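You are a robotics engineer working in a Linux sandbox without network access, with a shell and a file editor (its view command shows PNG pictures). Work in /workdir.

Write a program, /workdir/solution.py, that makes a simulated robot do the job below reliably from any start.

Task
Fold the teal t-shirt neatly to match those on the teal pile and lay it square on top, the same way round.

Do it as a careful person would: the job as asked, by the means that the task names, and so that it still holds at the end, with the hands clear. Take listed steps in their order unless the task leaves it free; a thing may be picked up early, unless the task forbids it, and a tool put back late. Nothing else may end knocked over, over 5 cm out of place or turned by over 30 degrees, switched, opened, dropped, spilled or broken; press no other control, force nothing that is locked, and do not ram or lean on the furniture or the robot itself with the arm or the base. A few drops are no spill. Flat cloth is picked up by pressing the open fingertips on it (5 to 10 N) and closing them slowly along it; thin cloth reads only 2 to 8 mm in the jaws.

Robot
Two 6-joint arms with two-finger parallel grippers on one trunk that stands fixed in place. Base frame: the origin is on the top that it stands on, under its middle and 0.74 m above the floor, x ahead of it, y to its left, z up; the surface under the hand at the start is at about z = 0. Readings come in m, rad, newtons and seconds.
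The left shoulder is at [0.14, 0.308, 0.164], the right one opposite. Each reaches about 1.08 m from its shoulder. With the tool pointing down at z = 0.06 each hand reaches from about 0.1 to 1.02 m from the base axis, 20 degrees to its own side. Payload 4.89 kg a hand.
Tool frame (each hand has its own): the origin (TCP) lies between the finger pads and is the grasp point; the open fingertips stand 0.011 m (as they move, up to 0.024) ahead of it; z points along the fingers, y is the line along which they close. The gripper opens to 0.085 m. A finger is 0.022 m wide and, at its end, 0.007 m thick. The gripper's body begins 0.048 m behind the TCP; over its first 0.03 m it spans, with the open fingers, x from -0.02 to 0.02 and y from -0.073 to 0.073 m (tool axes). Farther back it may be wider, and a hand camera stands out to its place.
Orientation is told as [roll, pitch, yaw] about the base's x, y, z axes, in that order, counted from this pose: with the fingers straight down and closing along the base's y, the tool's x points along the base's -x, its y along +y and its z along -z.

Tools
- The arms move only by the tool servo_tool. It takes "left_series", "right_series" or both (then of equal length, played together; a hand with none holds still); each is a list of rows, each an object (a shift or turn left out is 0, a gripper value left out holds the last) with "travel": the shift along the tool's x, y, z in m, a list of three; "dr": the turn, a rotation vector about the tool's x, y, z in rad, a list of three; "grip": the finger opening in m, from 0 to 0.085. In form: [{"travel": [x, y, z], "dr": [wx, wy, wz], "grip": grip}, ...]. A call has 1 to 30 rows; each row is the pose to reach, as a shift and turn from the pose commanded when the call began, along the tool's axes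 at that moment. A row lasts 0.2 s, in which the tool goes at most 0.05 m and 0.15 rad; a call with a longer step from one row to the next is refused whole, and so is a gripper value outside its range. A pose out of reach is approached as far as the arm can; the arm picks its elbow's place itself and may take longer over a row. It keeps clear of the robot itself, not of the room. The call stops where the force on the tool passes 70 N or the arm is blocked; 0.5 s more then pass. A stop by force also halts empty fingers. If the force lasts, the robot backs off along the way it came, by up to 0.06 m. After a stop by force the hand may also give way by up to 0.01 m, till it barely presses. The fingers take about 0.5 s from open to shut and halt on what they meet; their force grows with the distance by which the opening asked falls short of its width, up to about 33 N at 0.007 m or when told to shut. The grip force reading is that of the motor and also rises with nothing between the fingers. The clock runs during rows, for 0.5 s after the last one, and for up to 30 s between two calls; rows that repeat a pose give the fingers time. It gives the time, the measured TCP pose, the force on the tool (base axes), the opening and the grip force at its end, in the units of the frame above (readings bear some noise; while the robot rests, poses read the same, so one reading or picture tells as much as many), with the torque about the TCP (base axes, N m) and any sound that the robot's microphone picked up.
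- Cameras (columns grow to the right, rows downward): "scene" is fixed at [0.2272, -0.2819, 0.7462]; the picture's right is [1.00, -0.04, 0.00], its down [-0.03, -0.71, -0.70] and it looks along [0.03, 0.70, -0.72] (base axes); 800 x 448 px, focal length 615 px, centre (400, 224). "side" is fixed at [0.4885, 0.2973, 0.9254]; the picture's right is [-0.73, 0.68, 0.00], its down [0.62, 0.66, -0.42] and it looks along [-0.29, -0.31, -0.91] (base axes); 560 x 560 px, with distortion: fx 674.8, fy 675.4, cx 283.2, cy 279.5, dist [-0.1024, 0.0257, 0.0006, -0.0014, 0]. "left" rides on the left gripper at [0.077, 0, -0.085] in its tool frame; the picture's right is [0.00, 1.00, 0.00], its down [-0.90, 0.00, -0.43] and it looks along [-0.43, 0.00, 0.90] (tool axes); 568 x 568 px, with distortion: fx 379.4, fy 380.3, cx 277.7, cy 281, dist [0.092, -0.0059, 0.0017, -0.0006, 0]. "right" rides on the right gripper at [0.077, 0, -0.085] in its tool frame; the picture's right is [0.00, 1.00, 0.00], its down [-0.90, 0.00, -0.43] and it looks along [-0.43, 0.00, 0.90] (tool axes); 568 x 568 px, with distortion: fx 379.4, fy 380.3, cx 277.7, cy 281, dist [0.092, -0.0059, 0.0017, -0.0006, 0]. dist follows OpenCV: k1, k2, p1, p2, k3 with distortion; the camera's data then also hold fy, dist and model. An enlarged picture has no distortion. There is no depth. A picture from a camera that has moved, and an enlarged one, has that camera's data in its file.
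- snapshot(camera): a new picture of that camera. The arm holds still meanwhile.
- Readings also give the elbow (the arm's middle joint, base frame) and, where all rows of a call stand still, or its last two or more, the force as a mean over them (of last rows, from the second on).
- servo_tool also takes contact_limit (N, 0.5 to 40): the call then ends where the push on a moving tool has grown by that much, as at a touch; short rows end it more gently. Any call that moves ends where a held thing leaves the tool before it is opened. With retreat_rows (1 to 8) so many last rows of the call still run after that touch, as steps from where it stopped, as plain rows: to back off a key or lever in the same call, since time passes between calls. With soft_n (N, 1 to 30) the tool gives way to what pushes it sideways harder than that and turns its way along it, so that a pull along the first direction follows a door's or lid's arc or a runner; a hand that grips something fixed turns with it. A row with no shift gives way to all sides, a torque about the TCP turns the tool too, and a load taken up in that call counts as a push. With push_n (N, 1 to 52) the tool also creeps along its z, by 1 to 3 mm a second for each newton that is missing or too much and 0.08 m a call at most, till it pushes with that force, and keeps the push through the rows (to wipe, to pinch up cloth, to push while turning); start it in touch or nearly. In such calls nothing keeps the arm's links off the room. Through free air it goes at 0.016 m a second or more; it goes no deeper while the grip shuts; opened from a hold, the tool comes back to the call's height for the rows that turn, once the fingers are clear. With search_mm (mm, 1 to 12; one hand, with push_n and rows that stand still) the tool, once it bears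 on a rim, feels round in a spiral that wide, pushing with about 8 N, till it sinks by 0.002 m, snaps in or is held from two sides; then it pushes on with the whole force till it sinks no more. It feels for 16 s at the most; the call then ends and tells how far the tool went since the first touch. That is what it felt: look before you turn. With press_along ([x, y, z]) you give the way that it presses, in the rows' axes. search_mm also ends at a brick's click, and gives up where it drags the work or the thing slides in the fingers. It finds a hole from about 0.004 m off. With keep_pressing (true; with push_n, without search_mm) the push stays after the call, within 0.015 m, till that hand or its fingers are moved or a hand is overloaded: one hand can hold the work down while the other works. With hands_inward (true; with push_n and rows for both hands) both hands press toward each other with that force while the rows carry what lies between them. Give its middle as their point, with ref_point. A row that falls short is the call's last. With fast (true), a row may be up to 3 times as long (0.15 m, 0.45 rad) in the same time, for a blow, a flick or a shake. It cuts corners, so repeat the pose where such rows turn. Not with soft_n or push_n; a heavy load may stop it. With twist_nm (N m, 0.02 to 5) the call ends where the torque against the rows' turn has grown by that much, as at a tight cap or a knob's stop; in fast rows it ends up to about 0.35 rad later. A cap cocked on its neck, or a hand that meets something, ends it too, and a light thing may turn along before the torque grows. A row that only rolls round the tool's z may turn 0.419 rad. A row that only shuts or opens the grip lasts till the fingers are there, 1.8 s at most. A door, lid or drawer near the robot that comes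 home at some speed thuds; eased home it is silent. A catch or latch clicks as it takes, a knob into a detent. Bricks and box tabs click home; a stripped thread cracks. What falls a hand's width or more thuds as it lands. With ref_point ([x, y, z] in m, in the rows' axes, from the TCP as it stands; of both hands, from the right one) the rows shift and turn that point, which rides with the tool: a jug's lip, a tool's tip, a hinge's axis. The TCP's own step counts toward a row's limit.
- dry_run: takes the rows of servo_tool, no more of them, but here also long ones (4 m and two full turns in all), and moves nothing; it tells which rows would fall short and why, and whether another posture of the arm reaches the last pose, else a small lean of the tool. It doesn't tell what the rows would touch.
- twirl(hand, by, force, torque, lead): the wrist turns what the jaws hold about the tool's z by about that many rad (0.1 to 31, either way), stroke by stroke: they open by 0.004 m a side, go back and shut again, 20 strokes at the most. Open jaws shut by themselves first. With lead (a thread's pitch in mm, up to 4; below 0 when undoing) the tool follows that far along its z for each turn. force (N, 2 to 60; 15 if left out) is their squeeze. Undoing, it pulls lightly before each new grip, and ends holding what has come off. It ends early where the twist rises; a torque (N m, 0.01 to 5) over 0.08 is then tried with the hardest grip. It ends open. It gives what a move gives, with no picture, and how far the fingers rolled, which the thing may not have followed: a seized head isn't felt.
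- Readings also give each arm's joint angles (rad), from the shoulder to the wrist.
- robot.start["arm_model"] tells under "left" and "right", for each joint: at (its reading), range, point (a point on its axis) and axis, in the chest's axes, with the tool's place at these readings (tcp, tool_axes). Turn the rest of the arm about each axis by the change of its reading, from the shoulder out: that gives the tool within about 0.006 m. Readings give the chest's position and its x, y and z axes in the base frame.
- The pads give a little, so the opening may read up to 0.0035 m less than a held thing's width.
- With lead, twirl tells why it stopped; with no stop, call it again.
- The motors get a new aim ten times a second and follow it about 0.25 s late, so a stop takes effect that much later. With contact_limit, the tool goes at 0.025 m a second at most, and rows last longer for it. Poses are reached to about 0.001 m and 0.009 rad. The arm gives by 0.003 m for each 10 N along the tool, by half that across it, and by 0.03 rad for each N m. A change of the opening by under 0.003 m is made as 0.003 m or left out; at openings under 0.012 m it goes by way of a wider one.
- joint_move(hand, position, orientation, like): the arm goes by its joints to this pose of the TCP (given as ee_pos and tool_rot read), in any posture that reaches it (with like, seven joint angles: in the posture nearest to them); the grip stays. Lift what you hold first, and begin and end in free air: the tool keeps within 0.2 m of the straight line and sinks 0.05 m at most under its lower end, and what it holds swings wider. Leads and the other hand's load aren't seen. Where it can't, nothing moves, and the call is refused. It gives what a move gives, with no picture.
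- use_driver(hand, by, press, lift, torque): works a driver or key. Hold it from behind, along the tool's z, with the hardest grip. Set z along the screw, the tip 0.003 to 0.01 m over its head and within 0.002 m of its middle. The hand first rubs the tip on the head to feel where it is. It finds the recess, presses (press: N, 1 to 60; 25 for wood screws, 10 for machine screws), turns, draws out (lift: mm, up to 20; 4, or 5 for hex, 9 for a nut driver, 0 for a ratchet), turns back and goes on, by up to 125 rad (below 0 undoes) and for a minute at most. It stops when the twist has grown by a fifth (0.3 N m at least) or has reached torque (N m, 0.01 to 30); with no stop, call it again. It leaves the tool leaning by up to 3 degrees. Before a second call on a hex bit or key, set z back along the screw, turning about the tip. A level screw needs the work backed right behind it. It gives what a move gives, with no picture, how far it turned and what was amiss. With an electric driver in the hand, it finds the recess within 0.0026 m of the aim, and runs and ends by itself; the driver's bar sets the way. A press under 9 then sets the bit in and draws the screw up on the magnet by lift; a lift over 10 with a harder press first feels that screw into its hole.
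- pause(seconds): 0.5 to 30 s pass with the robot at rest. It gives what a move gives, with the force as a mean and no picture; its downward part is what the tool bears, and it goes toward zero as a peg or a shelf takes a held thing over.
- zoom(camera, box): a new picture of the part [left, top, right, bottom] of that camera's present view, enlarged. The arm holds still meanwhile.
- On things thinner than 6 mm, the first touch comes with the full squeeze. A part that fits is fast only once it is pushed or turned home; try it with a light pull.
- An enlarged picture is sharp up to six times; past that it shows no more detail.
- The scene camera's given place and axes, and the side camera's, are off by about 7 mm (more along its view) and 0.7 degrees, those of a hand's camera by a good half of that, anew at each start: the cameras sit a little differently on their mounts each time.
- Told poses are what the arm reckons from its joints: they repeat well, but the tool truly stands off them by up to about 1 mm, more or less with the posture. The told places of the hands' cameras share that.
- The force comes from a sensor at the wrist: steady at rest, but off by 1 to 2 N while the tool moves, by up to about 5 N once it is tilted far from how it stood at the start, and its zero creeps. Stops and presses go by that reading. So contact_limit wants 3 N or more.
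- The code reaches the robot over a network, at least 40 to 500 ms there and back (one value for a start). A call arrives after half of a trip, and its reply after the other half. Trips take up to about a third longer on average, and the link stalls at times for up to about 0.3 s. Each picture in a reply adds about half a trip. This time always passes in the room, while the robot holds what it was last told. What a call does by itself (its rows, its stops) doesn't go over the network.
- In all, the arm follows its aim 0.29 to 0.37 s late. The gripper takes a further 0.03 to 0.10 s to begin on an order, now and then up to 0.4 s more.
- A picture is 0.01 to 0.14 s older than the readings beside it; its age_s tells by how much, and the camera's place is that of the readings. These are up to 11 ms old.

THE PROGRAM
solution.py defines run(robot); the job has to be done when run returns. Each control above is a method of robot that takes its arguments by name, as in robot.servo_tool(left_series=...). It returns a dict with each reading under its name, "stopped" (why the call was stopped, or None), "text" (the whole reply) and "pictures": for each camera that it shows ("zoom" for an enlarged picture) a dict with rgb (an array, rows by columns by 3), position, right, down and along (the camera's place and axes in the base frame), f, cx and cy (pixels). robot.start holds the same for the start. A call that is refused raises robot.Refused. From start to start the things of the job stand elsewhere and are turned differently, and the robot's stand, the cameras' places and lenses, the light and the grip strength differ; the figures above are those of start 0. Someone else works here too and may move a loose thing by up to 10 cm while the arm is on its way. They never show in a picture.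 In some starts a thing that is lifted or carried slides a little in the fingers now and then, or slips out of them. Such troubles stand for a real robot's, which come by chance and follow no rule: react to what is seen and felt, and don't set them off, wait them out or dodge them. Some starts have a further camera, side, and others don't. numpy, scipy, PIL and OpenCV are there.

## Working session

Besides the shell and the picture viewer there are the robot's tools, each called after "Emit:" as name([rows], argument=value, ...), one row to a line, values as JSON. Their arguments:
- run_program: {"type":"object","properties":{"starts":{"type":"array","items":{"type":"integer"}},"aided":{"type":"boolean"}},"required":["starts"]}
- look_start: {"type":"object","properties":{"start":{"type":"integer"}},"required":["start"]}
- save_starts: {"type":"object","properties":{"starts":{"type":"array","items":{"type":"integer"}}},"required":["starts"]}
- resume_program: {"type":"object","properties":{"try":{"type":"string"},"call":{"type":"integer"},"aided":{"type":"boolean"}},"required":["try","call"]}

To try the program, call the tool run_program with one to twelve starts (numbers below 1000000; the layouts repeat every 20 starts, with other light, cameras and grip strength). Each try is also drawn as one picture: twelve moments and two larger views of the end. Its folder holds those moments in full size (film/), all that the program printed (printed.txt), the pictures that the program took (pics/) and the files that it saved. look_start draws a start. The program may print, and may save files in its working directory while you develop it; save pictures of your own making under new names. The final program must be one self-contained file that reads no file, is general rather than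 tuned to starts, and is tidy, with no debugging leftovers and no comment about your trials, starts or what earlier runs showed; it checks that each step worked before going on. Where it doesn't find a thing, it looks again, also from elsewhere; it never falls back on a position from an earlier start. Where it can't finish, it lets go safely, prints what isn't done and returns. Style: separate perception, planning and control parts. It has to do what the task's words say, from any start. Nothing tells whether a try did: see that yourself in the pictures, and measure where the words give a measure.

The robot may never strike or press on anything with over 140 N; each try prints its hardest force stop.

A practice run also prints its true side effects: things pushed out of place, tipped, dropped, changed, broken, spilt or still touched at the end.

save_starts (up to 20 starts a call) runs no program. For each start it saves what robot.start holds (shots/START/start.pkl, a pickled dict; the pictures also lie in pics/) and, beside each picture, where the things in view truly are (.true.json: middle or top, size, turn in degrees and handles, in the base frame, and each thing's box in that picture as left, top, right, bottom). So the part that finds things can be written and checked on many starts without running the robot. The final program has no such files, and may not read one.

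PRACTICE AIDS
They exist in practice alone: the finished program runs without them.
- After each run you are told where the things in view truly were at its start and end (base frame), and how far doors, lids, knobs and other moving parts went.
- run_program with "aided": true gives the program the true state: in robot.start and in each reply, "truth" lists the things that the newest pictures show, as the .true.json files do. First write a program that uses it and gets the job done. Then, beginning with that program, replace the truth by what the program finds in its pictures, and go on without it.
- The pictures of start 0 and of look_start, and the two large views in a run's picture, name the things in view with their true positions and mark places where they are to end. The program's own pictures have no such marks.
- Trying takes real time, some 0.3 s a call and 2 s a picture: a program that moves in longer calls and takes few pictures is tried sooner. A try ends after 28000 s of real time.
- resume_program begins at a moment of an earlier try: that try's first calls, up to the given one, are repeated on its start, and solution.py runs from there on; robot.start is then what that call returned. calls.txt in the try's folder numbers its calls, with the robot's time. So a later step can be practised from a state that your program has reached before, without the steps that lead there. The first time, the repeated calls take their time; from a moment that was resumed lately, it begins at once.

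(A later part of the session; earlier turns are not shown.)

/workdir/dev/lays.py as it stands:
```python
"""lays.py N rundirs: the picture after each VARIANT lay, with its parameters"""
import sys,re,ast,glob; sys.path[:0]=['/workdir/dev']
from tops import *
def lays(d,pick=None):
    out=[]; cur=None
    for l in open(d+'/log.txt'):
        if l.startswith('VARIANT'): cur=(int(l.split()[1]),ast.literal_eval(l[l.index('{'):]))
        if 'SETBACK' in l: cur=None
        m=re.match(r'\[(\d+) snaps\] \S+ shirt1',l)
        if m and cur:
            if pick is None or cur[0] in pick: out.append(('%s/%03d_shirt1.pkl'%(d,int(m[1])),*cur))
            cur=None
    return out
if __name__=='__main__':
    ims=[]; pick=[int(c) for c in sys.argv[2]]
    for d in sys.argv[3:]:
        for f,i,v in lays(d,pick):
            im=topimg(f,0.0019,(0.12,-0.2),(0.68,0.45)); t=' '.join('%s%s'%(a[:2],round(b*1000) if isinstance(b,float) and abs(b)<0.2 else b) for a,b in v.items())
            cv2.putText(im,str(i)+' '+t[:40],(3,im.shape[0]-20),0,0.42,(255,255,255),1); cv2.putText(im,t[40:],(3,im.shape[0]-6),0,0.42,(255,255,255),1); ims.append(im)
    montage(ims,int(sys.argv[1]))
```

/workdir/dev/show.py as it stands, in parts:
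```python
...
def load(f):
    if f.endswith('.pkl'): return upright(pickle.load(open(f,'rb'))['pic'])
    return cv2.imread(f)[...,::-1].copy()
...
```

Emit:
run_program(starts=[201,202,203,205,207,208,210,215,216,200,209,212], aided=true)

```text
start 201: the program ran to its end; ended at 189 s after 103 calls; force stops 0; side effects: none; picture: runs/013_start201/film.png
truly, at the start (base frame, m): teal t-shirt middle [0.298, 0.238, 0.026], its own corners (two of the hem, then the upper outer ends) [[0.24, 0.224, 0.006], [0.273, 0.266, 0.002], [0.302, 0.204, 0.001], [0.317, 0.383, 0.007]], the middle of its top edge [0.343, 0.27, 0.002], 21% lying open; folded teal t-shirt middle [0.285, -0.275, 0.031], turned -70.0 degrees
truly, at the end (base frame, m): teal t-shirt middle [0.277, -0.278, 0.058], its own corners (two of the hem, then the upper outer ends) [[0.349, -0.152, 0.063], [0.399, -0.291, 0.049], [0.276, -0.219, 0.066], [0.312, -0.306, 0.051]], the middle of its top edge [0.368, -0.23, 0.048], 25% lying open; folded teal t-shirt middle [0.285, -0.275, 0.031], turned -70.0 degrees; folded teal t-shirt middle [0.298, -0.274, 0.01], turned -72.0 degrees

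start 202: the program ran to its end; ended at 184 s after 104 calls; force stops 0; side effects: none; picture: runs/013_start202/film.png
truly, at the start (base frame, m): teal t-shirt middle [0.361, 0.224, 0.026], its own corners (two of the hem, then the upper outer ends) [[0.306, 0.203, 0.006], [0.334, 0.249, 0.002], [0.37, 0.19, 0.001], [0.365, 0.37, 0.007]], the middle of its top edge [0.403, 0.261, 0.002], 20% lying open; folded teal t-shirt middle [0.359, -0.25, 0.031], turned -118.0 degrees
truly, at the end (base frame, m): teal t-shirt middle [0.357, -0.247, 0.057], its own corners (two of the hem, then the upper outer ends) [[0.485, -0.258, 0.059], [0.409, -0.359, 0.048], [0.371, -0.205, 0.067], [0.358, -0.286, 0.052]], the middle of its top edge [0.458, -0.301, 0.048], 27% lying open; folded teal t-shirt middle [0.359, -0.25, 0.031], turned -118.0 degrees; folded teal t-shirt middle [0.364, -0.257, 0.01], turned -121.0 degrees

start 203: the program ran to its end; ended at 34 s after 23 calls; force stops 0; side effects: club tee is still touched; picture: runs/013_start203/film.png
truly, at the start (base frame, m): teal t-shirt middle [0.242, 0.289, 0.026], its own corners (two of the hem, then the upper outer ends) [[0.183, 0.288, 0.006], [0.225, 0.322, 0.002], [0.239, 0.254, 0.001], [0.295, 0.425, 0.007]], the middle of its top edge [0.294, 0.31, 0.002], 21% lying open; folded teal t-shirt middle [0.276, -0.252, 0.031], turned -80.0 degrees
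truly, at the end (base frame, m): teal t-shirt middle [0.394, -0.11, 0.221], its own corners (two of the hem, then the upper outer ends) [[0.377, -0.057, 0.182], [0.359, -0.058, 0.082], [0.37, -0.135, 0.01], [0.451, -0.098, 0.365]], the middle of its top edge [0.44, -0.117, 0.111], 11% lying open; folded teal t-shirt middle [0.276, -0.252, 0.031], turned -80.0 degrees; folded teal t-shirt middle [0.29, -0.25, 0.01], turned -82.0 degrees
abort too many setbacks

start 205: the program ran to its end; ended at 227 s after 99 calls; force stops 0; side effects: club tee is still touched; picture: runs/013_start205/film.png
truly, at the start (base frame, m): teal t-shirt middle [0.272, 0.06, 0.026], its own corners (two of the hem, then the upper outer ends) [[0.214, 0.048, 0.006], [0.248, 0.089, 0.002], [0.276, 0.026, 0.001], [0.298, 0.204, 0.007]], the middle of its top edge [0.319, 0.091, 0.002], 20% lying open
truly, at the end (base frame, m): teal t-shirt middle [0.472, 0.01, 0.014], its own corners (two of the hem, then the upper outer ends) [[0.412, -0.076, 0.024], [0.561, -0.056, 0.027], [0.439, 0.009, 0.008], [0.529, -0.001, 0.016]], the middle of its top edge [0.461, -0.074, 0.006], 22% lying open; folded teal t-shirt middle [0.302, -0.407, 0.031], turned -94.0 degrees; folded teal t-shirt middle [0.311, -0.42, 0.01], turned -97.0 degrees
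abort out of time

start 207: the program ran to its end; ended at 209 s after 103 calls; force stops 0; side effects: none; picture: runs/013_start207/film.png
truly, at the start (base frame, m): teal t-shirt middle [0.272, 0.033, 0.026], its own corners (two of the hem, then the upper outer ends) [[0.213, 0.025, 0.006], [0.25, 0.063, 0.002], [0.273, -0.002, 0.001], [0.307, 0.175, 0.007]], the middle of its top edge [0.32, 0.06, 0.002], 21% lying open; folded teal t-shirt middle [0.317, -0.326, 0.031], turned -72.0 degrees; folded teal t-shirt middle [0.33, -0.323, 0.01], turned -75.0 degrees
truly, at the end (base frame, m): teal t-shirt middle [0.309, -0.333, 0.057], its own corners (two of the hem, then the upper outer ends) [[0.396, -0.234, 0.066], [0.423, -0.371, 0.05], [0.273, -0.31, 0.074], [0.341, -0.354, 0.051]], the middle of its top edge [0.405, -0.296, 0.049], 26% lying open; folded teal t-shirt middle [0.317, -0.326, 0.031], turned -72.0 degrees; folded teal t-shirt middle [0.33, -0.323, 0.01], turned -75.0 degrees

start 208: the program ran to its end; ended at 227 s after 117 calls; force stops 0; side effects: club tee is still touched; picture: runs/013_start208/film.png
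truly, at the start (base frame, m): teal t-shirt middle [0.292, 0.252, 0.026], its own corners (two of the hem, then the upper outer ends) [[0.25, 0.211, 0.006], [0.257, 0.264, 0.002], [0.314, 0.225, 0.001], [0.238, 0.388, 0.007]], the middle of its top edge [0.316, 0.303, 0.002], 21% lying open; folded teal t-shirt middle [0.222, -0.179, 0.031], turned -100.0 degrees; folded teal t-shirt middle [0.23, -0.195, 0.01], turned -102.0 degrees
truly, at the end (base frame, m): teal t-shirt middle [0.212, -0.182, 0.058], its own corners (two of the hem, then the upper outer ends) [[0.298, -0.118, 0.077], [0.28, -0.244, 0.069], [0.21, -0.143, 0.059], [0.226, -0.22, 0.045]], the middle of its top edge [0.277, -0.182, 0.079], 23% lying open; folded teal t-shirt middle [0.222, -0.179, 0.031], turned -100.0 degrees; folded teal t-shirt middle [0.23, -0.195, 0.01], turned -102.0 degrees
abort out of time

start 210: the program ran to its end; ended at 185 s after 100 calls; force stops 1, the hardest at 70 N; side effects: club pile is still touched; club tee is still touched; picture: runs/013_start210/film.png
truly, at the start (base frame, m): teal t-shirt middle [0.27, 0.218, 0.026], its own corners (two of the hem, then the upper outer ends) [[0.218, 0.188, 0.006], [0.238, 0.238, 0.002], [0.284, 0.186, 0.001], [0.249, 0.362, 0.007]], the middle of its top edge [0.304, 0.261, 0.002], 20% lying open; folded teal t-shirt middle [0.216, -0.146, 0.031], turned -84.0 degrees; folded teal t-shirt middle [0.23, -0.149, 0.01], turned -87.0 degrees
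truly, at the end (base frame, m): teal t-shirt middle [0.467, 0.093, 0.013], its own corners (two of the hem, then the upper outer ends) [[0.411, 0.005, 0.043], [0.517, 0.014, 0.033], [0.425, 0.09, 0.005], [0.512, 0.074, 0.017]], the middle of its top edge [0.457, -0.035, 0.002], 28% lying open; folded teal t-shirt middle [0.23, -0.149, 0.01], turned -87.0 degrees; folded teal t-shirt middle [0.215, -0.146, 0.031], turned -85.0 degrees
abort too many setbacks

start 215: the program ran to its end; ended at 198 s after 109 calls; force stops 0; side effects: none; picture: runs/013_start215/film.png
truly, at the start (base frame, m): teal t-shirt middle [0.361, 0.245, 0.026], its own corners (two of the hem, then the upper outer ends) [[0.312, 0.211, 0.006], [0.328, 0.263, 0.002], [0.378, 0.214, 0.001], [0.33, 0.388, 0.007]], the middle of its top edge [0.393, 0.291, 0.002], 20% lying open
truly, at the end (base frame, m): teal t-shirt middle [0.186, -0.208, 0.057], its own corners (two of the hem, then the upper outer ends) [[0.257, -0.091, 0.056], [0.306, -0.229, 0.049], [0.168, -0.176, 0.06], [0.194, -0.232, 0.047]], the middle of its top edge [0.269, -0.146, 0.065], 26% lying open; folded teal t-shirt middle [0.185, -0.202, 0.031], turned -68.0 degrees; folded teal t-shirt middle [0.198, -0.202, 0.01], turned -71.0 degrees

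start 216: the program ran to its end; ended at 227 s after 109 calls; force stops 0; side effects: club pile was pushed out of place; club tee is still touched; picture: runs/013_start216/film.png
truly, at the start (base frame, m): teal t-shirt middle [0.247, 0.272, 0.026], its own corners (two of the hem, then the upper outer ends) [[0.188, 0.266, 0.006], [0.227, 0.303, 0.002], [0.247, 0.237, 0.001], [0.288, 0.412, 0.007]], the middle of its top edge [0.297, 0.297, 0.002], 20% lying open
truly, at the end (base frame, m): teal t-shirt middle [0.193, -0.329, 0.147], its own corners (two of the hem, then the upper outer ends) [[0.154, -0.266, 0.242], [0.237, -0.396, 0.241], [0.161, -0.303, 0.149], [0.214, -0.346, 0.155]], the middle of its top edge [0.174, -0.311, 0.249], 8% lying open; folded teal t-shirt middle [0.311, -0.219, 0.031], turned -51.0 degrees; folded teal t-shirt middle [0.322, -0.218, 0.01], turned -53.0 degrees
abort out of time

start 200: the program ran to its end; ended at 122 s after 65 calls; force stops 0; side effects: none; picture: runs/013_start200/film.png
truly, at the start (base frame, m): teal t-shirt middle [0.268, 0.213, 0.026], its own corners (two of the hem, then the upper outer ends) [[0.223, 0.173, 0.006], [0.233, 0.226, 0.002], [0.288, 0.184, 0.001], [0.22, 0.351, 0.007]], the middle of its top edge [0.294, 0.262, 0.002], 20% lying open; folded teal t-shirt middle [0.231, -0.193, 0.031], turned -65.0 degrees; folded teal t-shirt middle [0.244, -0.195, 0.01], turned -68.0 degrees
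truly, at the end (base frame, m): teal t-shirt middle [0.477, 0.115, 0.008], its own corners (two of the hem, then the upper outer ends) [[0.352, 0.345, 0.002], [0.544, 0.356, 0.013], [0.464, 0.025, 0.008], [0.277, 0.007, 0.011]], the middle of its top edge [0.527, -0.061, 0.002], 66% lying open; folded teal t-shirt middle [0.231, -0.193, 0.031], turned -65.0 degrees; folded teal t-shirt middle [0.244, -0.195, 0.01], turned -68.0 degrees
abort enough lays

start 209: the program ran to its end; ended at 211 s after 92 calls; force stops 0; side effects: none; picture: runs/013_start209/film.png
truly, at the start (base frame, m): teal t-shirt middle [0.271, 0.184, 0.026], its own corners (two of the hem, then the upper outer ends) [[0.213, 0.169, 0.006], [0.245, 0.212, 0.002], [0.276, 0.15, 0.001], [0.289, 0.329, 0.007]], the middle of its top edge [0.315, 0.217, 0.002], 20% lying open
truly, at the end (base frame, m): teal t-shirt middle [0.304, -0.35, 0.057], its own corners (two of the hem, then the upper outer ends) [[0.414, -0.351, 0.055], [0.388, -0.454, 0.052], [0.281, -0.355, 0.069], [0.341, -0.363, 0.046]], the middle of its top edge [0.401, -0.394, 0.057], 29% lying open; folded teal t-shirt middle [0.318, -0.351, 0.031], turned -117.0 degrees; folded teal t-shirt middle [0.323, -0.358, 0.01], turned -120.0 degrees

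start 212: the program ran to its end; ended at 204 s after 101 calls; force stops 0; side effects: none; picture: runs/013_start212/film.png
truly, at the start (base frame, m): teal t-shirt middle [0.233, 0.065, 0.026], its own corners (two of the hem, then the upper outer ends) [[0.173, 0.062, 0.006], [0.214, 0.097, 0.002], [0.23, 0.03, 0.001], [0.282, 0.202, 0.007]], the middle of its top edge [0.283, 0.087, 0.002], 20% lying open
truly, at the end (base frame, m): teal t-shirt middle [0.342, -0.404, 0.058], its own corners (two of the hem, then the upper outer ends) [[0.462, -0.391, 0.054], [0.423, -0.501, 0.052], [0.372, -0.399, 0.062], [0.37, -0.44, 0.046]], the middle of its top edge [0.43, -0.424, 0.055], 28% lying open; folded teal t-shirt middle [0.341, -0.41, 0.031], turned -103.0 degrees; folded teal t-shirt middle [0.348, -0.423, 0.01], turned -106.0 degrees
```

```bash
cd /workdir; sed -i "s/' '.join('%s%s'%(a\[:2\],/' '.join('%s%s'%(a[:4],/" dev/lays.py; python dev/lays.py 6 012 runs/013_*; for d in runs/013_*; do echo $d $(grep -E "^crease|SETBACK" $d/log.txt | tr -s ' ' | cut -c1-60| tr '\n' ' '); done
```

```text
runs/013_start200 crease [ 0.005 -0.002 -0.008 -0.028 0.04 ] crease [ 0.006 -0.022 0.01 -0.039 0.046] crease [ 0.009 -0.044 0.007 -0.068 0.034]
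runs/013_start201 crease [ 0.004 -0.003 0.008 -0.014 0.025] crease [ 0.013 0.009 0.021 -0.002 0.019] crease [ 0.009 -0.015 -0.023 0.002 0.005]
runs/013_start202 crease [ 0.005 -0.001 0.012 -0.015 0.028] crease [ 0.011 -0.016 -0.012 0.003 0.012] crease [ 0.007 0.004 0.024 -0.006 0.014]
runs/013_start203 # SETBACK no corner trails on the table
runs/013_start205 crease [ 0.007 -0.007 -0.001 -0.013 0.014] crease [ 0.012 -0.027 -0.002 -0.002 0.012] crease [ 0.01 0.002 0.007 -0.001 0.01 ]
runs/013_start207 crease [ 0.008 0. -0.001 -0.008 0.016] crease [ 0.011 -0.007 0.038 -0.009 0.02 ] crease [ 0.01 0.007 0.017 -0.002 0.011]
runs/013_start208 crease [ 0.009 -0. -0.001 -0.011 0.014] crease [ 0.009 -0.021 -0.002 0.003 0.007] crease [0.007 0.003 0.01 0.003 0.004]
runs/013_start209 crease [ 0.005 0.005 -0. -0.027 0.038] crease [ 0.009 -0.039 0.014 -0.053 0.041] crease [ 0.01 -0.016 0.013 -0.041 0.044]
runs/013_start210 crease [ 0.007 -0.006 -0.005 -0.017 0.018] crease [ 0.011 0.022 -0.031 0.021 0.048] crease [0.01 0.01 0.002 0.001 0.007] # SETBACK stopped in row 15 (right hand): the force on the
runs/013_start212 crease [ 0.004 -0.003 -0.006 -0.025 0.031] crease [ 0.012 -0.008 -0.042 -0.019 0.037] crease [ 0.009 -0.013 0.014 -0.047 0.043]
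runs/013_start215 crease [ 0.006 -0.018 0.012 -0.018 0.029] crease [ 0.012 -0.002 0.042 -0.01 0.019] crease [ 0.008 -0.011 -0.014 0.004 0.007]
runs/013_start216 crease [ 0.006 -0.005 0.005 -0.015 0.021] crease [ 0.014 0.001 0.02 -0.002 0.019] crease [ 0.005 -0.003 0.01 -0.006 0.01 ]
```

View /workdir/dev/v.png

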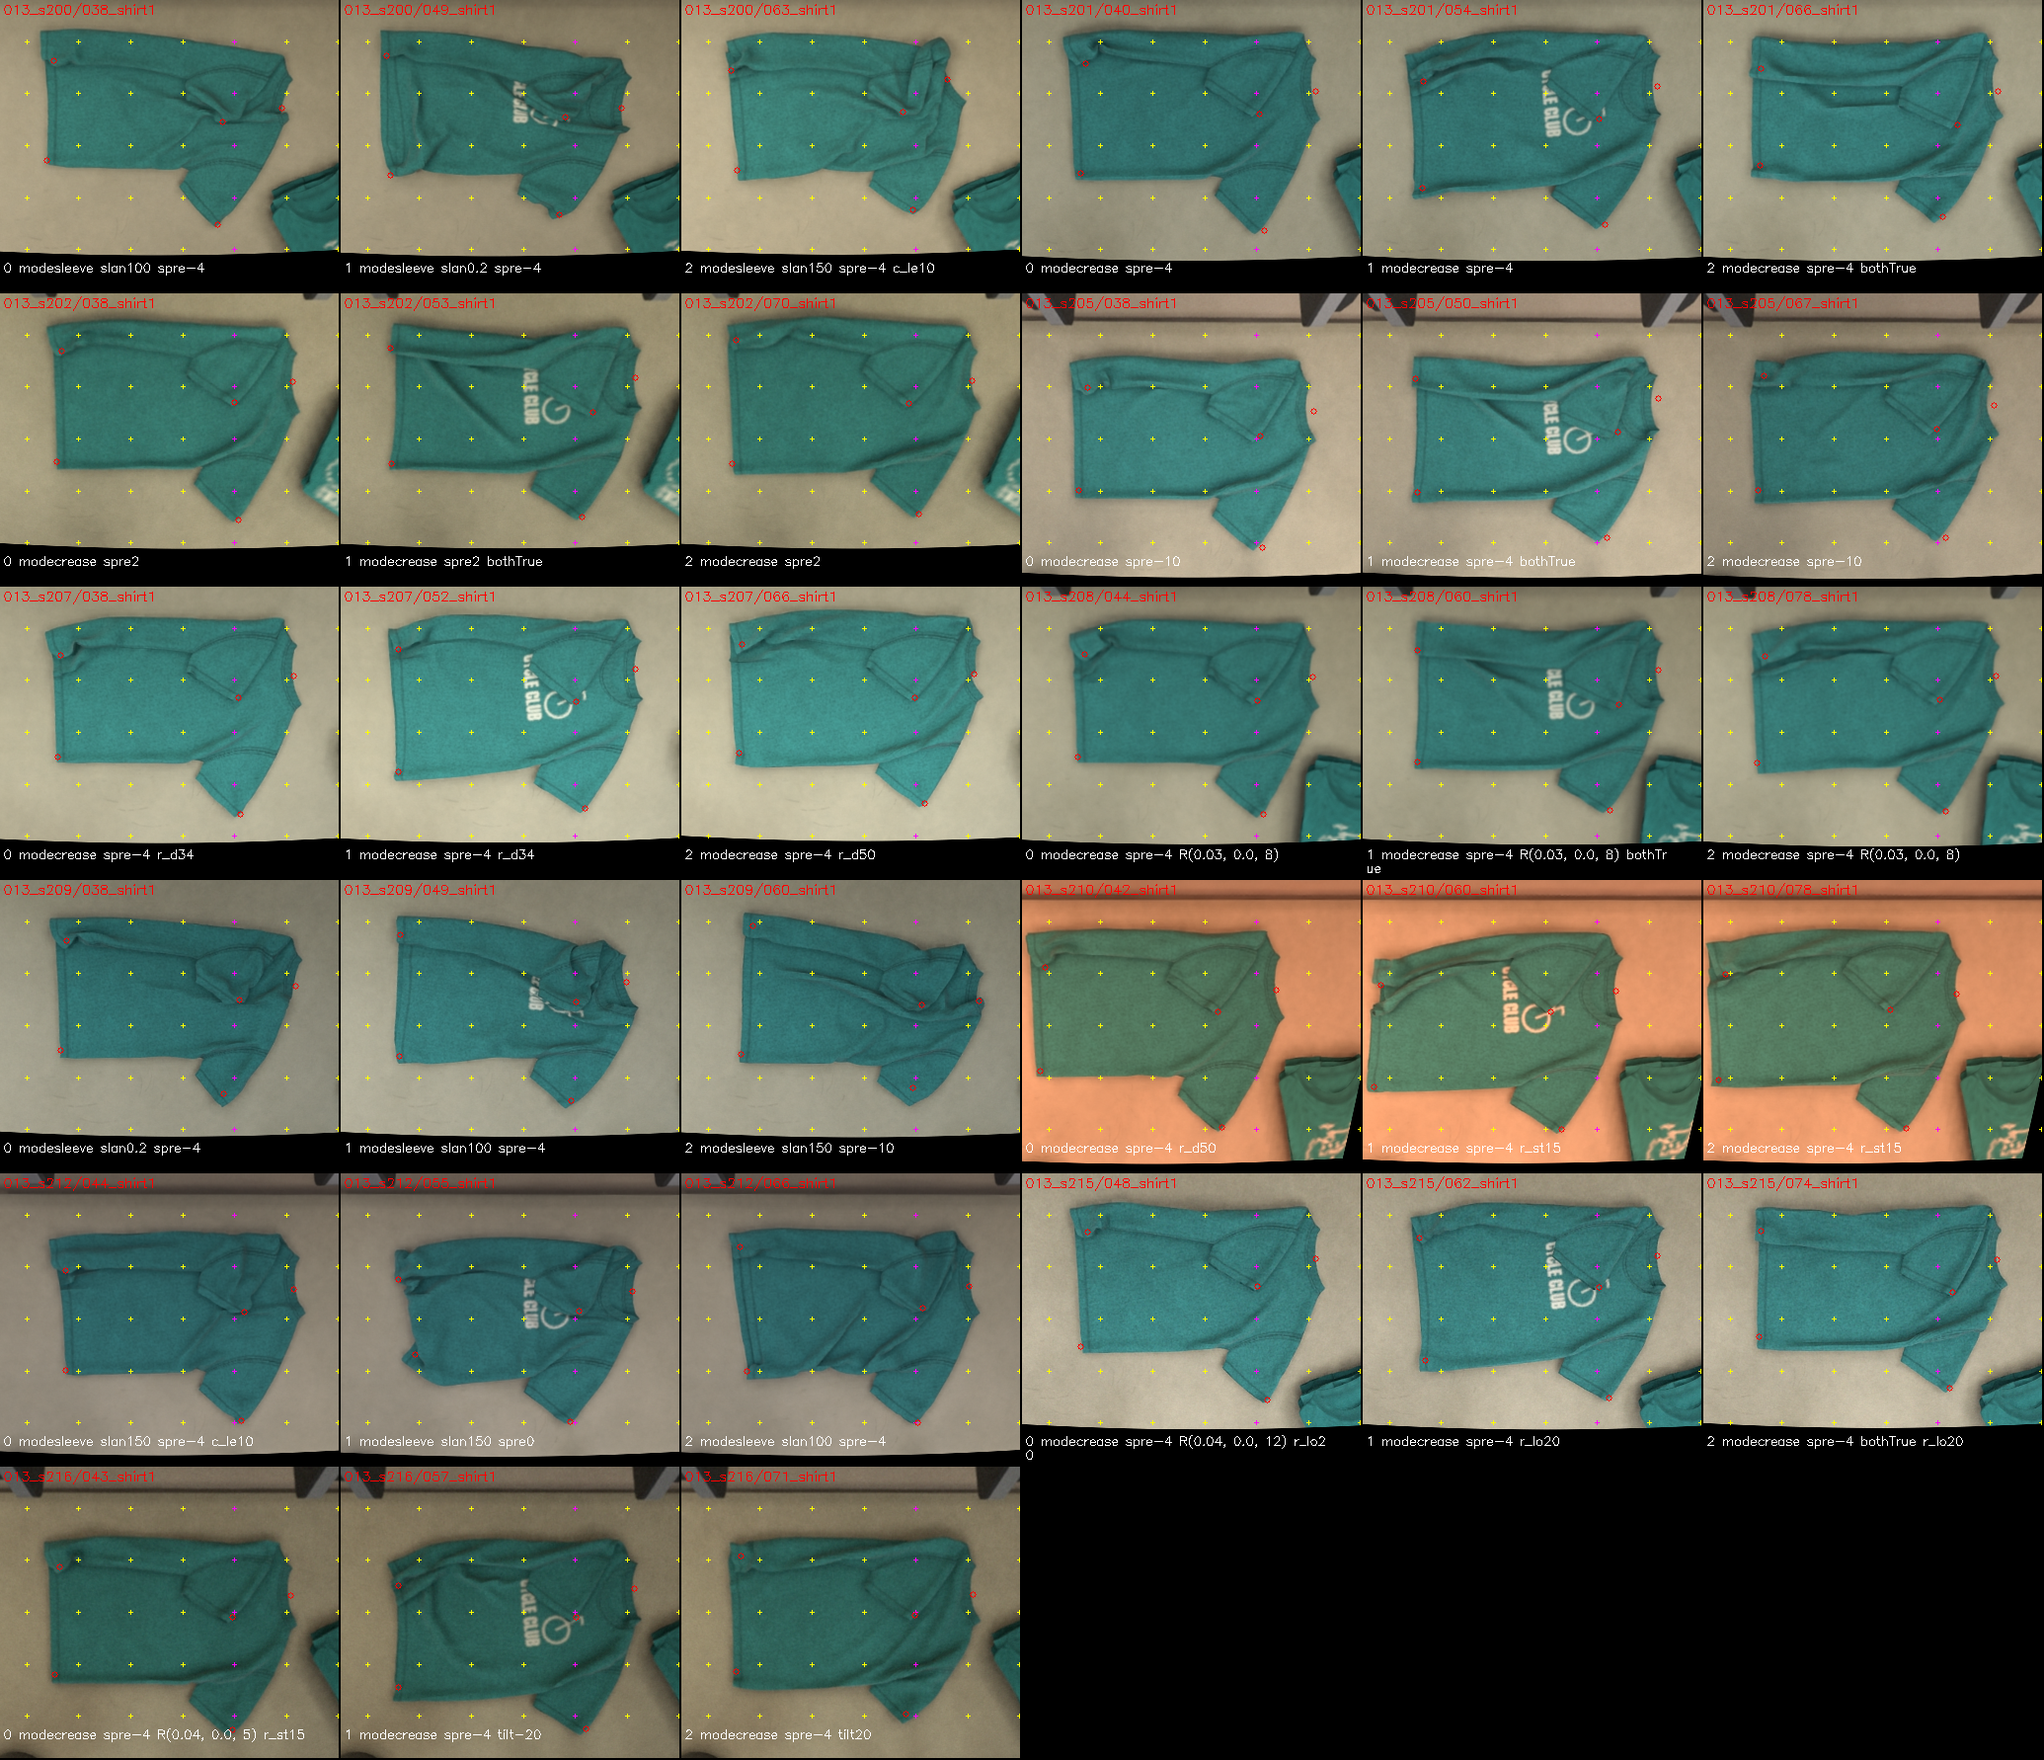

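```bash
cd /workdir; grep -h "# pile" runs/013_start216/log.txt; python - <<'EOF'
import pickle,glob
for f in sorted(glob.glob('runs/013_start216/*.pkl')):
    d=pickle.load(open(f,'rb')); p=[(t['centre'][:2],t['yaw']) for t in d['truth'] or [] if t['name'].startswith('folded') and t['centre'][2]>0.02]
    if p: print(f[18:],p,end='; ')
EOF
echo; tail -22 runs/013_start210/log.txt | cut -c1-220; tail -22 runs/013_start203/log.txt | cut -c1-200;  python dev/piled.py 4 runs/013_*/*_piled.pkl
```

```text
  # pile [0.289, -0.272] -66.371 0.883
  # pile [0.286, -0.273] -64.983 0.892
  # pile [0.287, -0.274] -63.435 0.89
  # pile [0.287, -0.274] -63.435 0.891
  # pile [0.287, -0.274] -63.435 0.891
  # pile [0.287, -0.275] -63.435 0.887
002_cal.pkl [([0.285, -0.274], -64.0)]; 003_cal.pkl [([0.285, -0.274], -64.0)]; 008_cal.pkl [([0.285, -0.274], -64.0)]; 009_cal.pkl [([0.285, -0.274], -64.0)]; 014_aside.pkl [([0.285, -0.274], -64.0)]; 021_tail.pkl [([0.285, -0.274], -64.0)]; 033_near.pkl [([0.285, -0.274], -64.0)]; 042_pile.pkl [([0.285, -0.274], -64.0)]; 043_shirt1.pkl [([0.285, -0.274], -64.0)]; 045_near.pkl [([0.285, -0.274], -64.0)]; 048_near.pkl [([0.285, -0.274], -64.0)]; 056_pile.pkl [([0.285, -0.274], -64.0)]; 057_shirt1.pkl [([0.285, -0.274], -64.0)]; 059_near.pkl [([0.285, -0.274], -64.0)]; 062_near.pkl [([0.285, -0.274], -64.0)]; 070_pile.pkl [([0.285, -0.274], -64.0)]; 071_shirt1.pkl [([0.285, -0.274], -64.0)]; 075_near.pkl [([0.285, -0.274], -64.0)]; 076_near.pkl [([0.285, -0.274], -64.0)]; 082_pile.pkl [([0.285, -0.274], -64.0)]; 083_shirt2.pkl [([0.285, -0.274], -64.0)]; 094_pile.pkl [([0.285, -0.274], -64.0)]; 095_shirt3.pkl [([0.285, -0.274], -64.0)]; 100_near.pkl [([0.285, -0.274], -64.0)]; 101_near.pkl [([0.285, -0.274], -64.0)]; 105_lifted.pkl [([0.311, -0.219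], -51.0)]; 106_lifted.pkl [([0.311, -0.219], -51.0)]; 108_fail.pkl [([0.311, -0.219], -51.0)]; 109_fail.pkl [([0.311, -0.219], -51.0)]; 
[88 servo] 2s n7 sim 2.3 t=167.7 l [0.493,0.195,0.42] [-0.0,0.1,-0.0] F[-0.3,0.2,-0.2] o0.0851 r [0.274,-0.147,0.41] [0.0,0.2,0.0] F[0.3,0.1,1.0] o0.0851
[89 snaps] 1s pile {centre: [0.463,0.184,0.007],top_z: 0.034,own_corners: [[0.393,0.42,0.019],[0.499,0.408,0.006],[0.425,0.091,0.008],[0.513,0.073,0.019]],lies_open: 0.55,neck: [0.457,-0.035,0.002]}
  # pile [0.214, -0.147] -85.914 0.891
[90 snaps] 1s shirt2 {centre: [0.463,0.184,0.007],top_z: 0.034,own_corners: [[0.393,0.42,0.019],[0.499,0.408,0.006],[0.425,0.091,0.008],[0.513,0.073,0.019]],lies_open: 0.55,neck: [0.457,-0.035,0.002]}
  # box 2 [0.465, 0.196] 1.638 0.914 [0.22, 0.474] True
  # strip [0.463, 0.196] 1.617 0.208 [0.103, 0.235] [-0.098, 0.229]
  plan fold cost 187 margin 0.004 [0.8, 0.45, -1, 0, 0] cpu 26.5
[91 dry_r] 5s every row is in reach
[92 dry_r] 1s every row is in reach
[93 servo] 3s n8 sim 8.1 t=175.8 l [0.52,0.43,0.135] [-0.1,-0.0,0.0] F[0.8,0.8,-0.1] o0.0405 r [0.358,0.416,0.134] [-0.1,-0.3,0.8] F[0.4,0.1,-0.2] o0.0405
[94 snaps] 1s near {centre: [0.463,0.184,0.007],top_z: 0.034,own_corners: [[0.393,0.42,0.019],[0.499,0.408,0.006],[0.425,0.091,0.008],[0.513,0.073,0.019]],lies_open: 0.55,neck: [0.457,-0.035,0.002]}
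  # mismatch left 0.019
[95 snaps] 1s near {centre: [0.463,0.184,0.007],top_z: 0.034,own_corners: [[0.393,0.42,0.019],[0.499,0.408,0.006],[0.425,0.091,0.008],[0.513,0.073,0.019]],lies_open: 0.55,neck: [0.457,-0.035,0.002]}
  # mismatch right 0.0
[96 servo] 5s n4 sim 2.1 t=177.9 l [0.523,0.43,0.029] [-0.1,0.1,0.0] F[0.3,0.0,0.6] o0.0405 r [0.36,0.418,0.028] [-0.1,-0.2,0.8] F[0.4,0.0,0.5] o0.0405
[97 servo] 30s n11 sim 2.9 t=180.8 l [0.526,0.411,0.027] [-0.2,0.2,0.0] F[-0.2,2.3,7.4] o0.0047 r [0.374,0.407,0.027] [-0.2,-0.2,0.8] F[-1.7,1.9,7.9] o0.0044
[98 servo] 46s n15 sim 3.7 t=184.5 l [0.54,0.005,0.048] [0.4,-0.1,0.1] F[-1.8,-1.6,-1.2] o0.0021 r [0.389,-0.015,0.046] [0.3,-0.8,0.8] F[-0.7,0.1,1.2] o0.004
     !! STOP stopped in row 15 (right hand): the force on the tool passed its limit at 70 N (the readings are from after the stop); the commanded pose is now the measured on
  # SETBACK stopped in row 15 (right hand): the force on the tool passed its limit at 70 N (the readings are from after the stop); the commanded pose is now the measured one
ABORT too many setbacks
[99 snaps] 3s fail {centre: [0.467,0.093,0.013],top_z: 0.053,own_corners: [[0.411,0.005,0.043],[0.517,0.014,0.033],[0.425,0.09,0.005],[0.512,0.074,0.017]],lies_open: 0.28,neck: [0.457,-0.035,0.002]}
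[100 snaps] 3s fail {centre: [0.467,0.093,0.013],top_z: 0.053,own_corners: [[0.411,0.005,0.043],[0.517,0.014,0.033],[0.425,0.09,0.005],[0.512,0.074,0.017]],lies_open: 0.28,neck: [0.457,-0.035,0.002]}
calibration 424 419 0.0011935226567496315
  # offsets [4.302, -0.47, -0.976, 1.701, 1.554, 11.761] [0.639, 0.178, -0.49, -1.451, 1.654, 2.579]
[10 servo] 3s n4 sim 3.3 t=10.3 l [0.418,0.2,0.562] [0.0,0.2,-0.0] F[-0.5,-0.6,-0.6] o0.085 r [0.383,-0.275,0.563] [0.0,0.2,0.0] F[-0.1,0.2,0.1] o0.085
[11 snaps] 2s pile {centre: [0.242,0.289,0.026],top_z: 0.08,own_corners: [[0.183,0.288,0.006],[0.225,0.322,0.002],[0.239,0.254,0.001],[0.295,0.425,0.007]],lies_open: 0.21,neck: [0.294,0.31,0.002]}
  # pile [0.279, -0.252] -82.875 0.884
[12 snaps] 1s shirt0 {centre: [0.242,0.289,0.026],top_z: 0.08,own_corners: [[0.183,0.288,0.006],[0.225,0.322,0.002],[0.239,0.254,0.001],[0.295,0.425,0.007]],lies_open: 0.21,neck: [0.294,0.31,0.002]}
  # box 0 [0.232, 0.299] 2.104 0.705 [0.23, 0.211] False
  # side -1 False [0.262, 0.38, 0.764, 0.385, 0.122]
[13 servo] 3s n5 sim 3.4 t=13.7 l [0.302,0.489,0.434] [0.0,-0.1,-0.7] F[0.2,1.0,-0.7] o0.085 r [0.338,-0.251,0.413] [-0.0,0.2,0.0] F[0.2,0.2,0.9] o0.085
[14 snaps] 1s aside {centre: [0.242,0.289,0.026],top_z: 0.08,own_corners: [[0.183,0.288,0.006],[0.225,0.322,0.002],[0.239,0.254,0.001],[0.295,0.425,0.007]],lies_open: 0.21,neck: [0.294,0.31,0.002]}
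  plan hang cost 117 margin 0.004 [0.28, 1.121] cpu 5.1
[15 dry_r] 2s every row is in reach
[16 dry_r] 1s every row is in reach
[17 servo] 6s n18 sim 7.7 t=21.4 l [0.003,0.84,0.463] [0.0,-1.2,1.8] F[1.5,1.0,-1.4] o0.085 r [0.264,0.394,0.132] [-0.1,-1.1,1.1] F[-1.6,-0.6,-0.7] o0.0495
[18 servo] 40s n4 sim 1.7 t=23.1 l [0.002,0.842,0.464] [0.0,-1.0,1.8] F[1.5,0.7,-0.9] o0.085 r [0.266,0.399,0.029] [-0.1,-0.7,1.1] F[-1.5,-0.3,-0.2] o0.0495
[19 servo] 108s n11 sim 3.0 t=26.1 l [0.001,0.844,0.465] [-0.0,-0.6,1.8] F[0.8,0.3,-0.9] o0.085 r [0.286,0.387,0.039] [-0.2,-0.7,1.1] F[-1.7,-0.4,-0.7] o0.0031
[20 servo] 174s n29 sim 6.8 t=32.9 l [0.486,0.207,0.363] [0.0,0.2,-0.4] F[0.5,0.6,-0.6] o0.085 r [0.418,-0.1,0.384] [-0.2,-0.6,0.4] F[-1.2,0.6,-0.8] o0.0031
[21 snaps] 5s tail {centre: [0.392,-0.109,0.221],top_z: 0.385,own_corners: [[0.38,-0.058,0.182],[0.364,-0.06,0.082],[0.363,-0.123,0.011],[0.451,-0.098,0.365]],lies_open: 0.1,neck: [0.436,-0.114,0.11]}
  # SETBACK no corner trails on the table
ABORT too many setbacks
[22 snaps] 5s fail {centre: [0.395,-0.108,0.221],top_z: 0.386,own_corners: [[0.379,-0.053,0.183],[0.364,-0.05,0.083],[0.371,-0.134,0.009],[0.451,-0.098,0.365]],lies_open: 0.11,neck: [0.444,-0.114,0.11
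[23 snaps] 5s fail {centre: [0.392,-0.108,0.221],top_z: 0.386,own_corners: [[0.378,-0.056,0.182],[0.364,-0.057,0.083],[0.365,-0.125,0.01],[0.451,-0.098,0.365]],lies_open: 0.11,neck: [0.437,-0.114,0.11
```

View /workdir/dev/v.png

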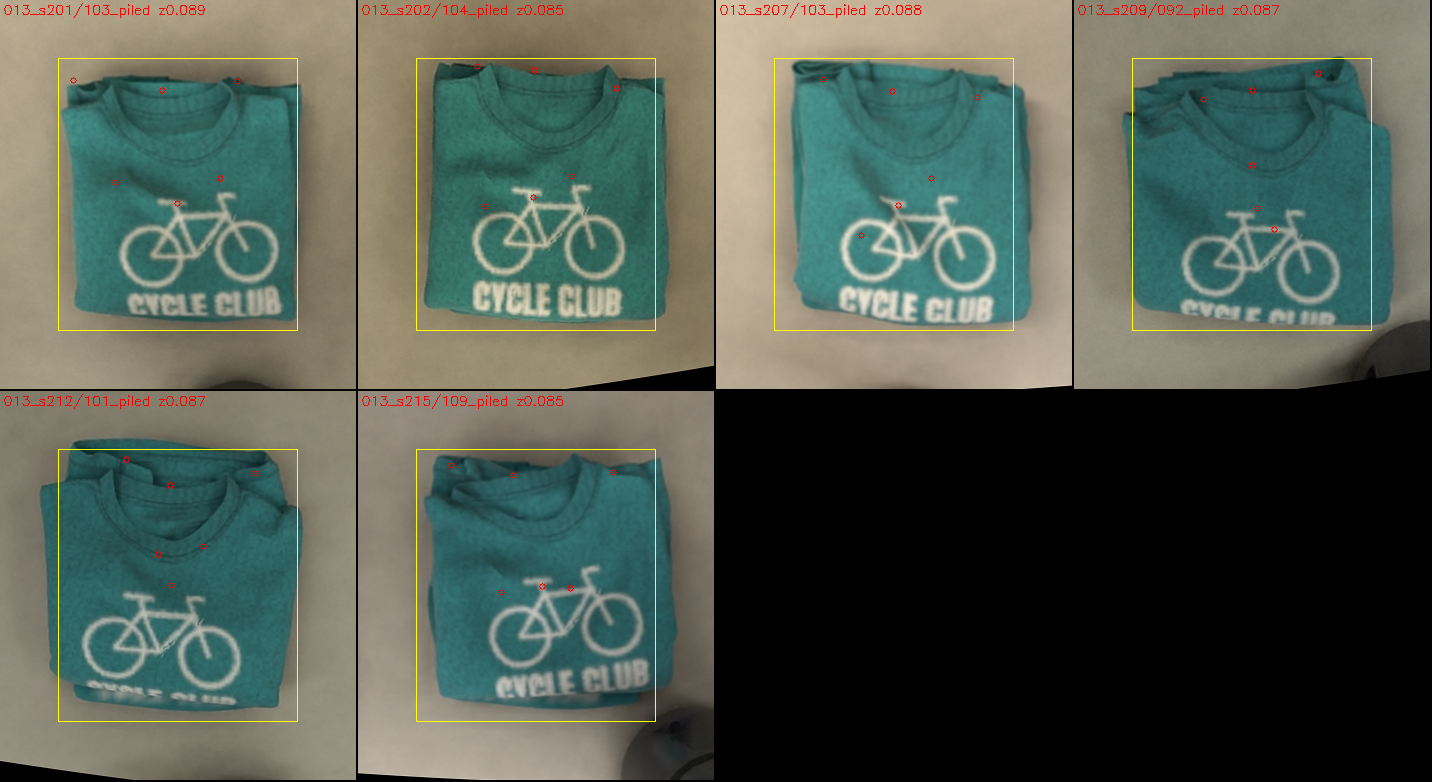

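```bash
cd /workdir; cat solution.py; ls dev dev/src; wc -l dev/src/*.py
```

```text
import sys
sys.path.insert(0,'/workdir/dev')
from exp10 import run
dev:
__pycache__
allfake.sh
calib.py
cloth
common.py
dbg.py
exp10.py
exp3.py
exp4.py
exp5.py
exp6.py
exp7.py
exp8.py
exp9.py
expv.py
fake.py
fitcal.py
heaptip.py
kin.py
lays.py
lib0.py
lib1.py
m0.png
m1.png
m2.png
m3.png
mont.py
ov.py
piled.py
probe.py
show.py
spy.py
src
src_005
src_008
src_009
src_011
studyf.py
t1.py
t2.py
tcal.py
tcal2.py
tf.py
tops.py
tops2.py
tops3.py
tops4.py
truth.py
tv.py
v.png

dev/src:
__pycache__
job.py
kinematics.py
motion.py
moves.py
planner.py
shapes.py
vision.py
  207 dev/src/job.py
   97 dev/src/kinematics.py
  267 dev/src/motion.py
  112 dev/src/moves.py
  371 dev/src/planner.py
  268 dev/src/shapes.py
  141 dev/src/vision.py
 1463 total
```

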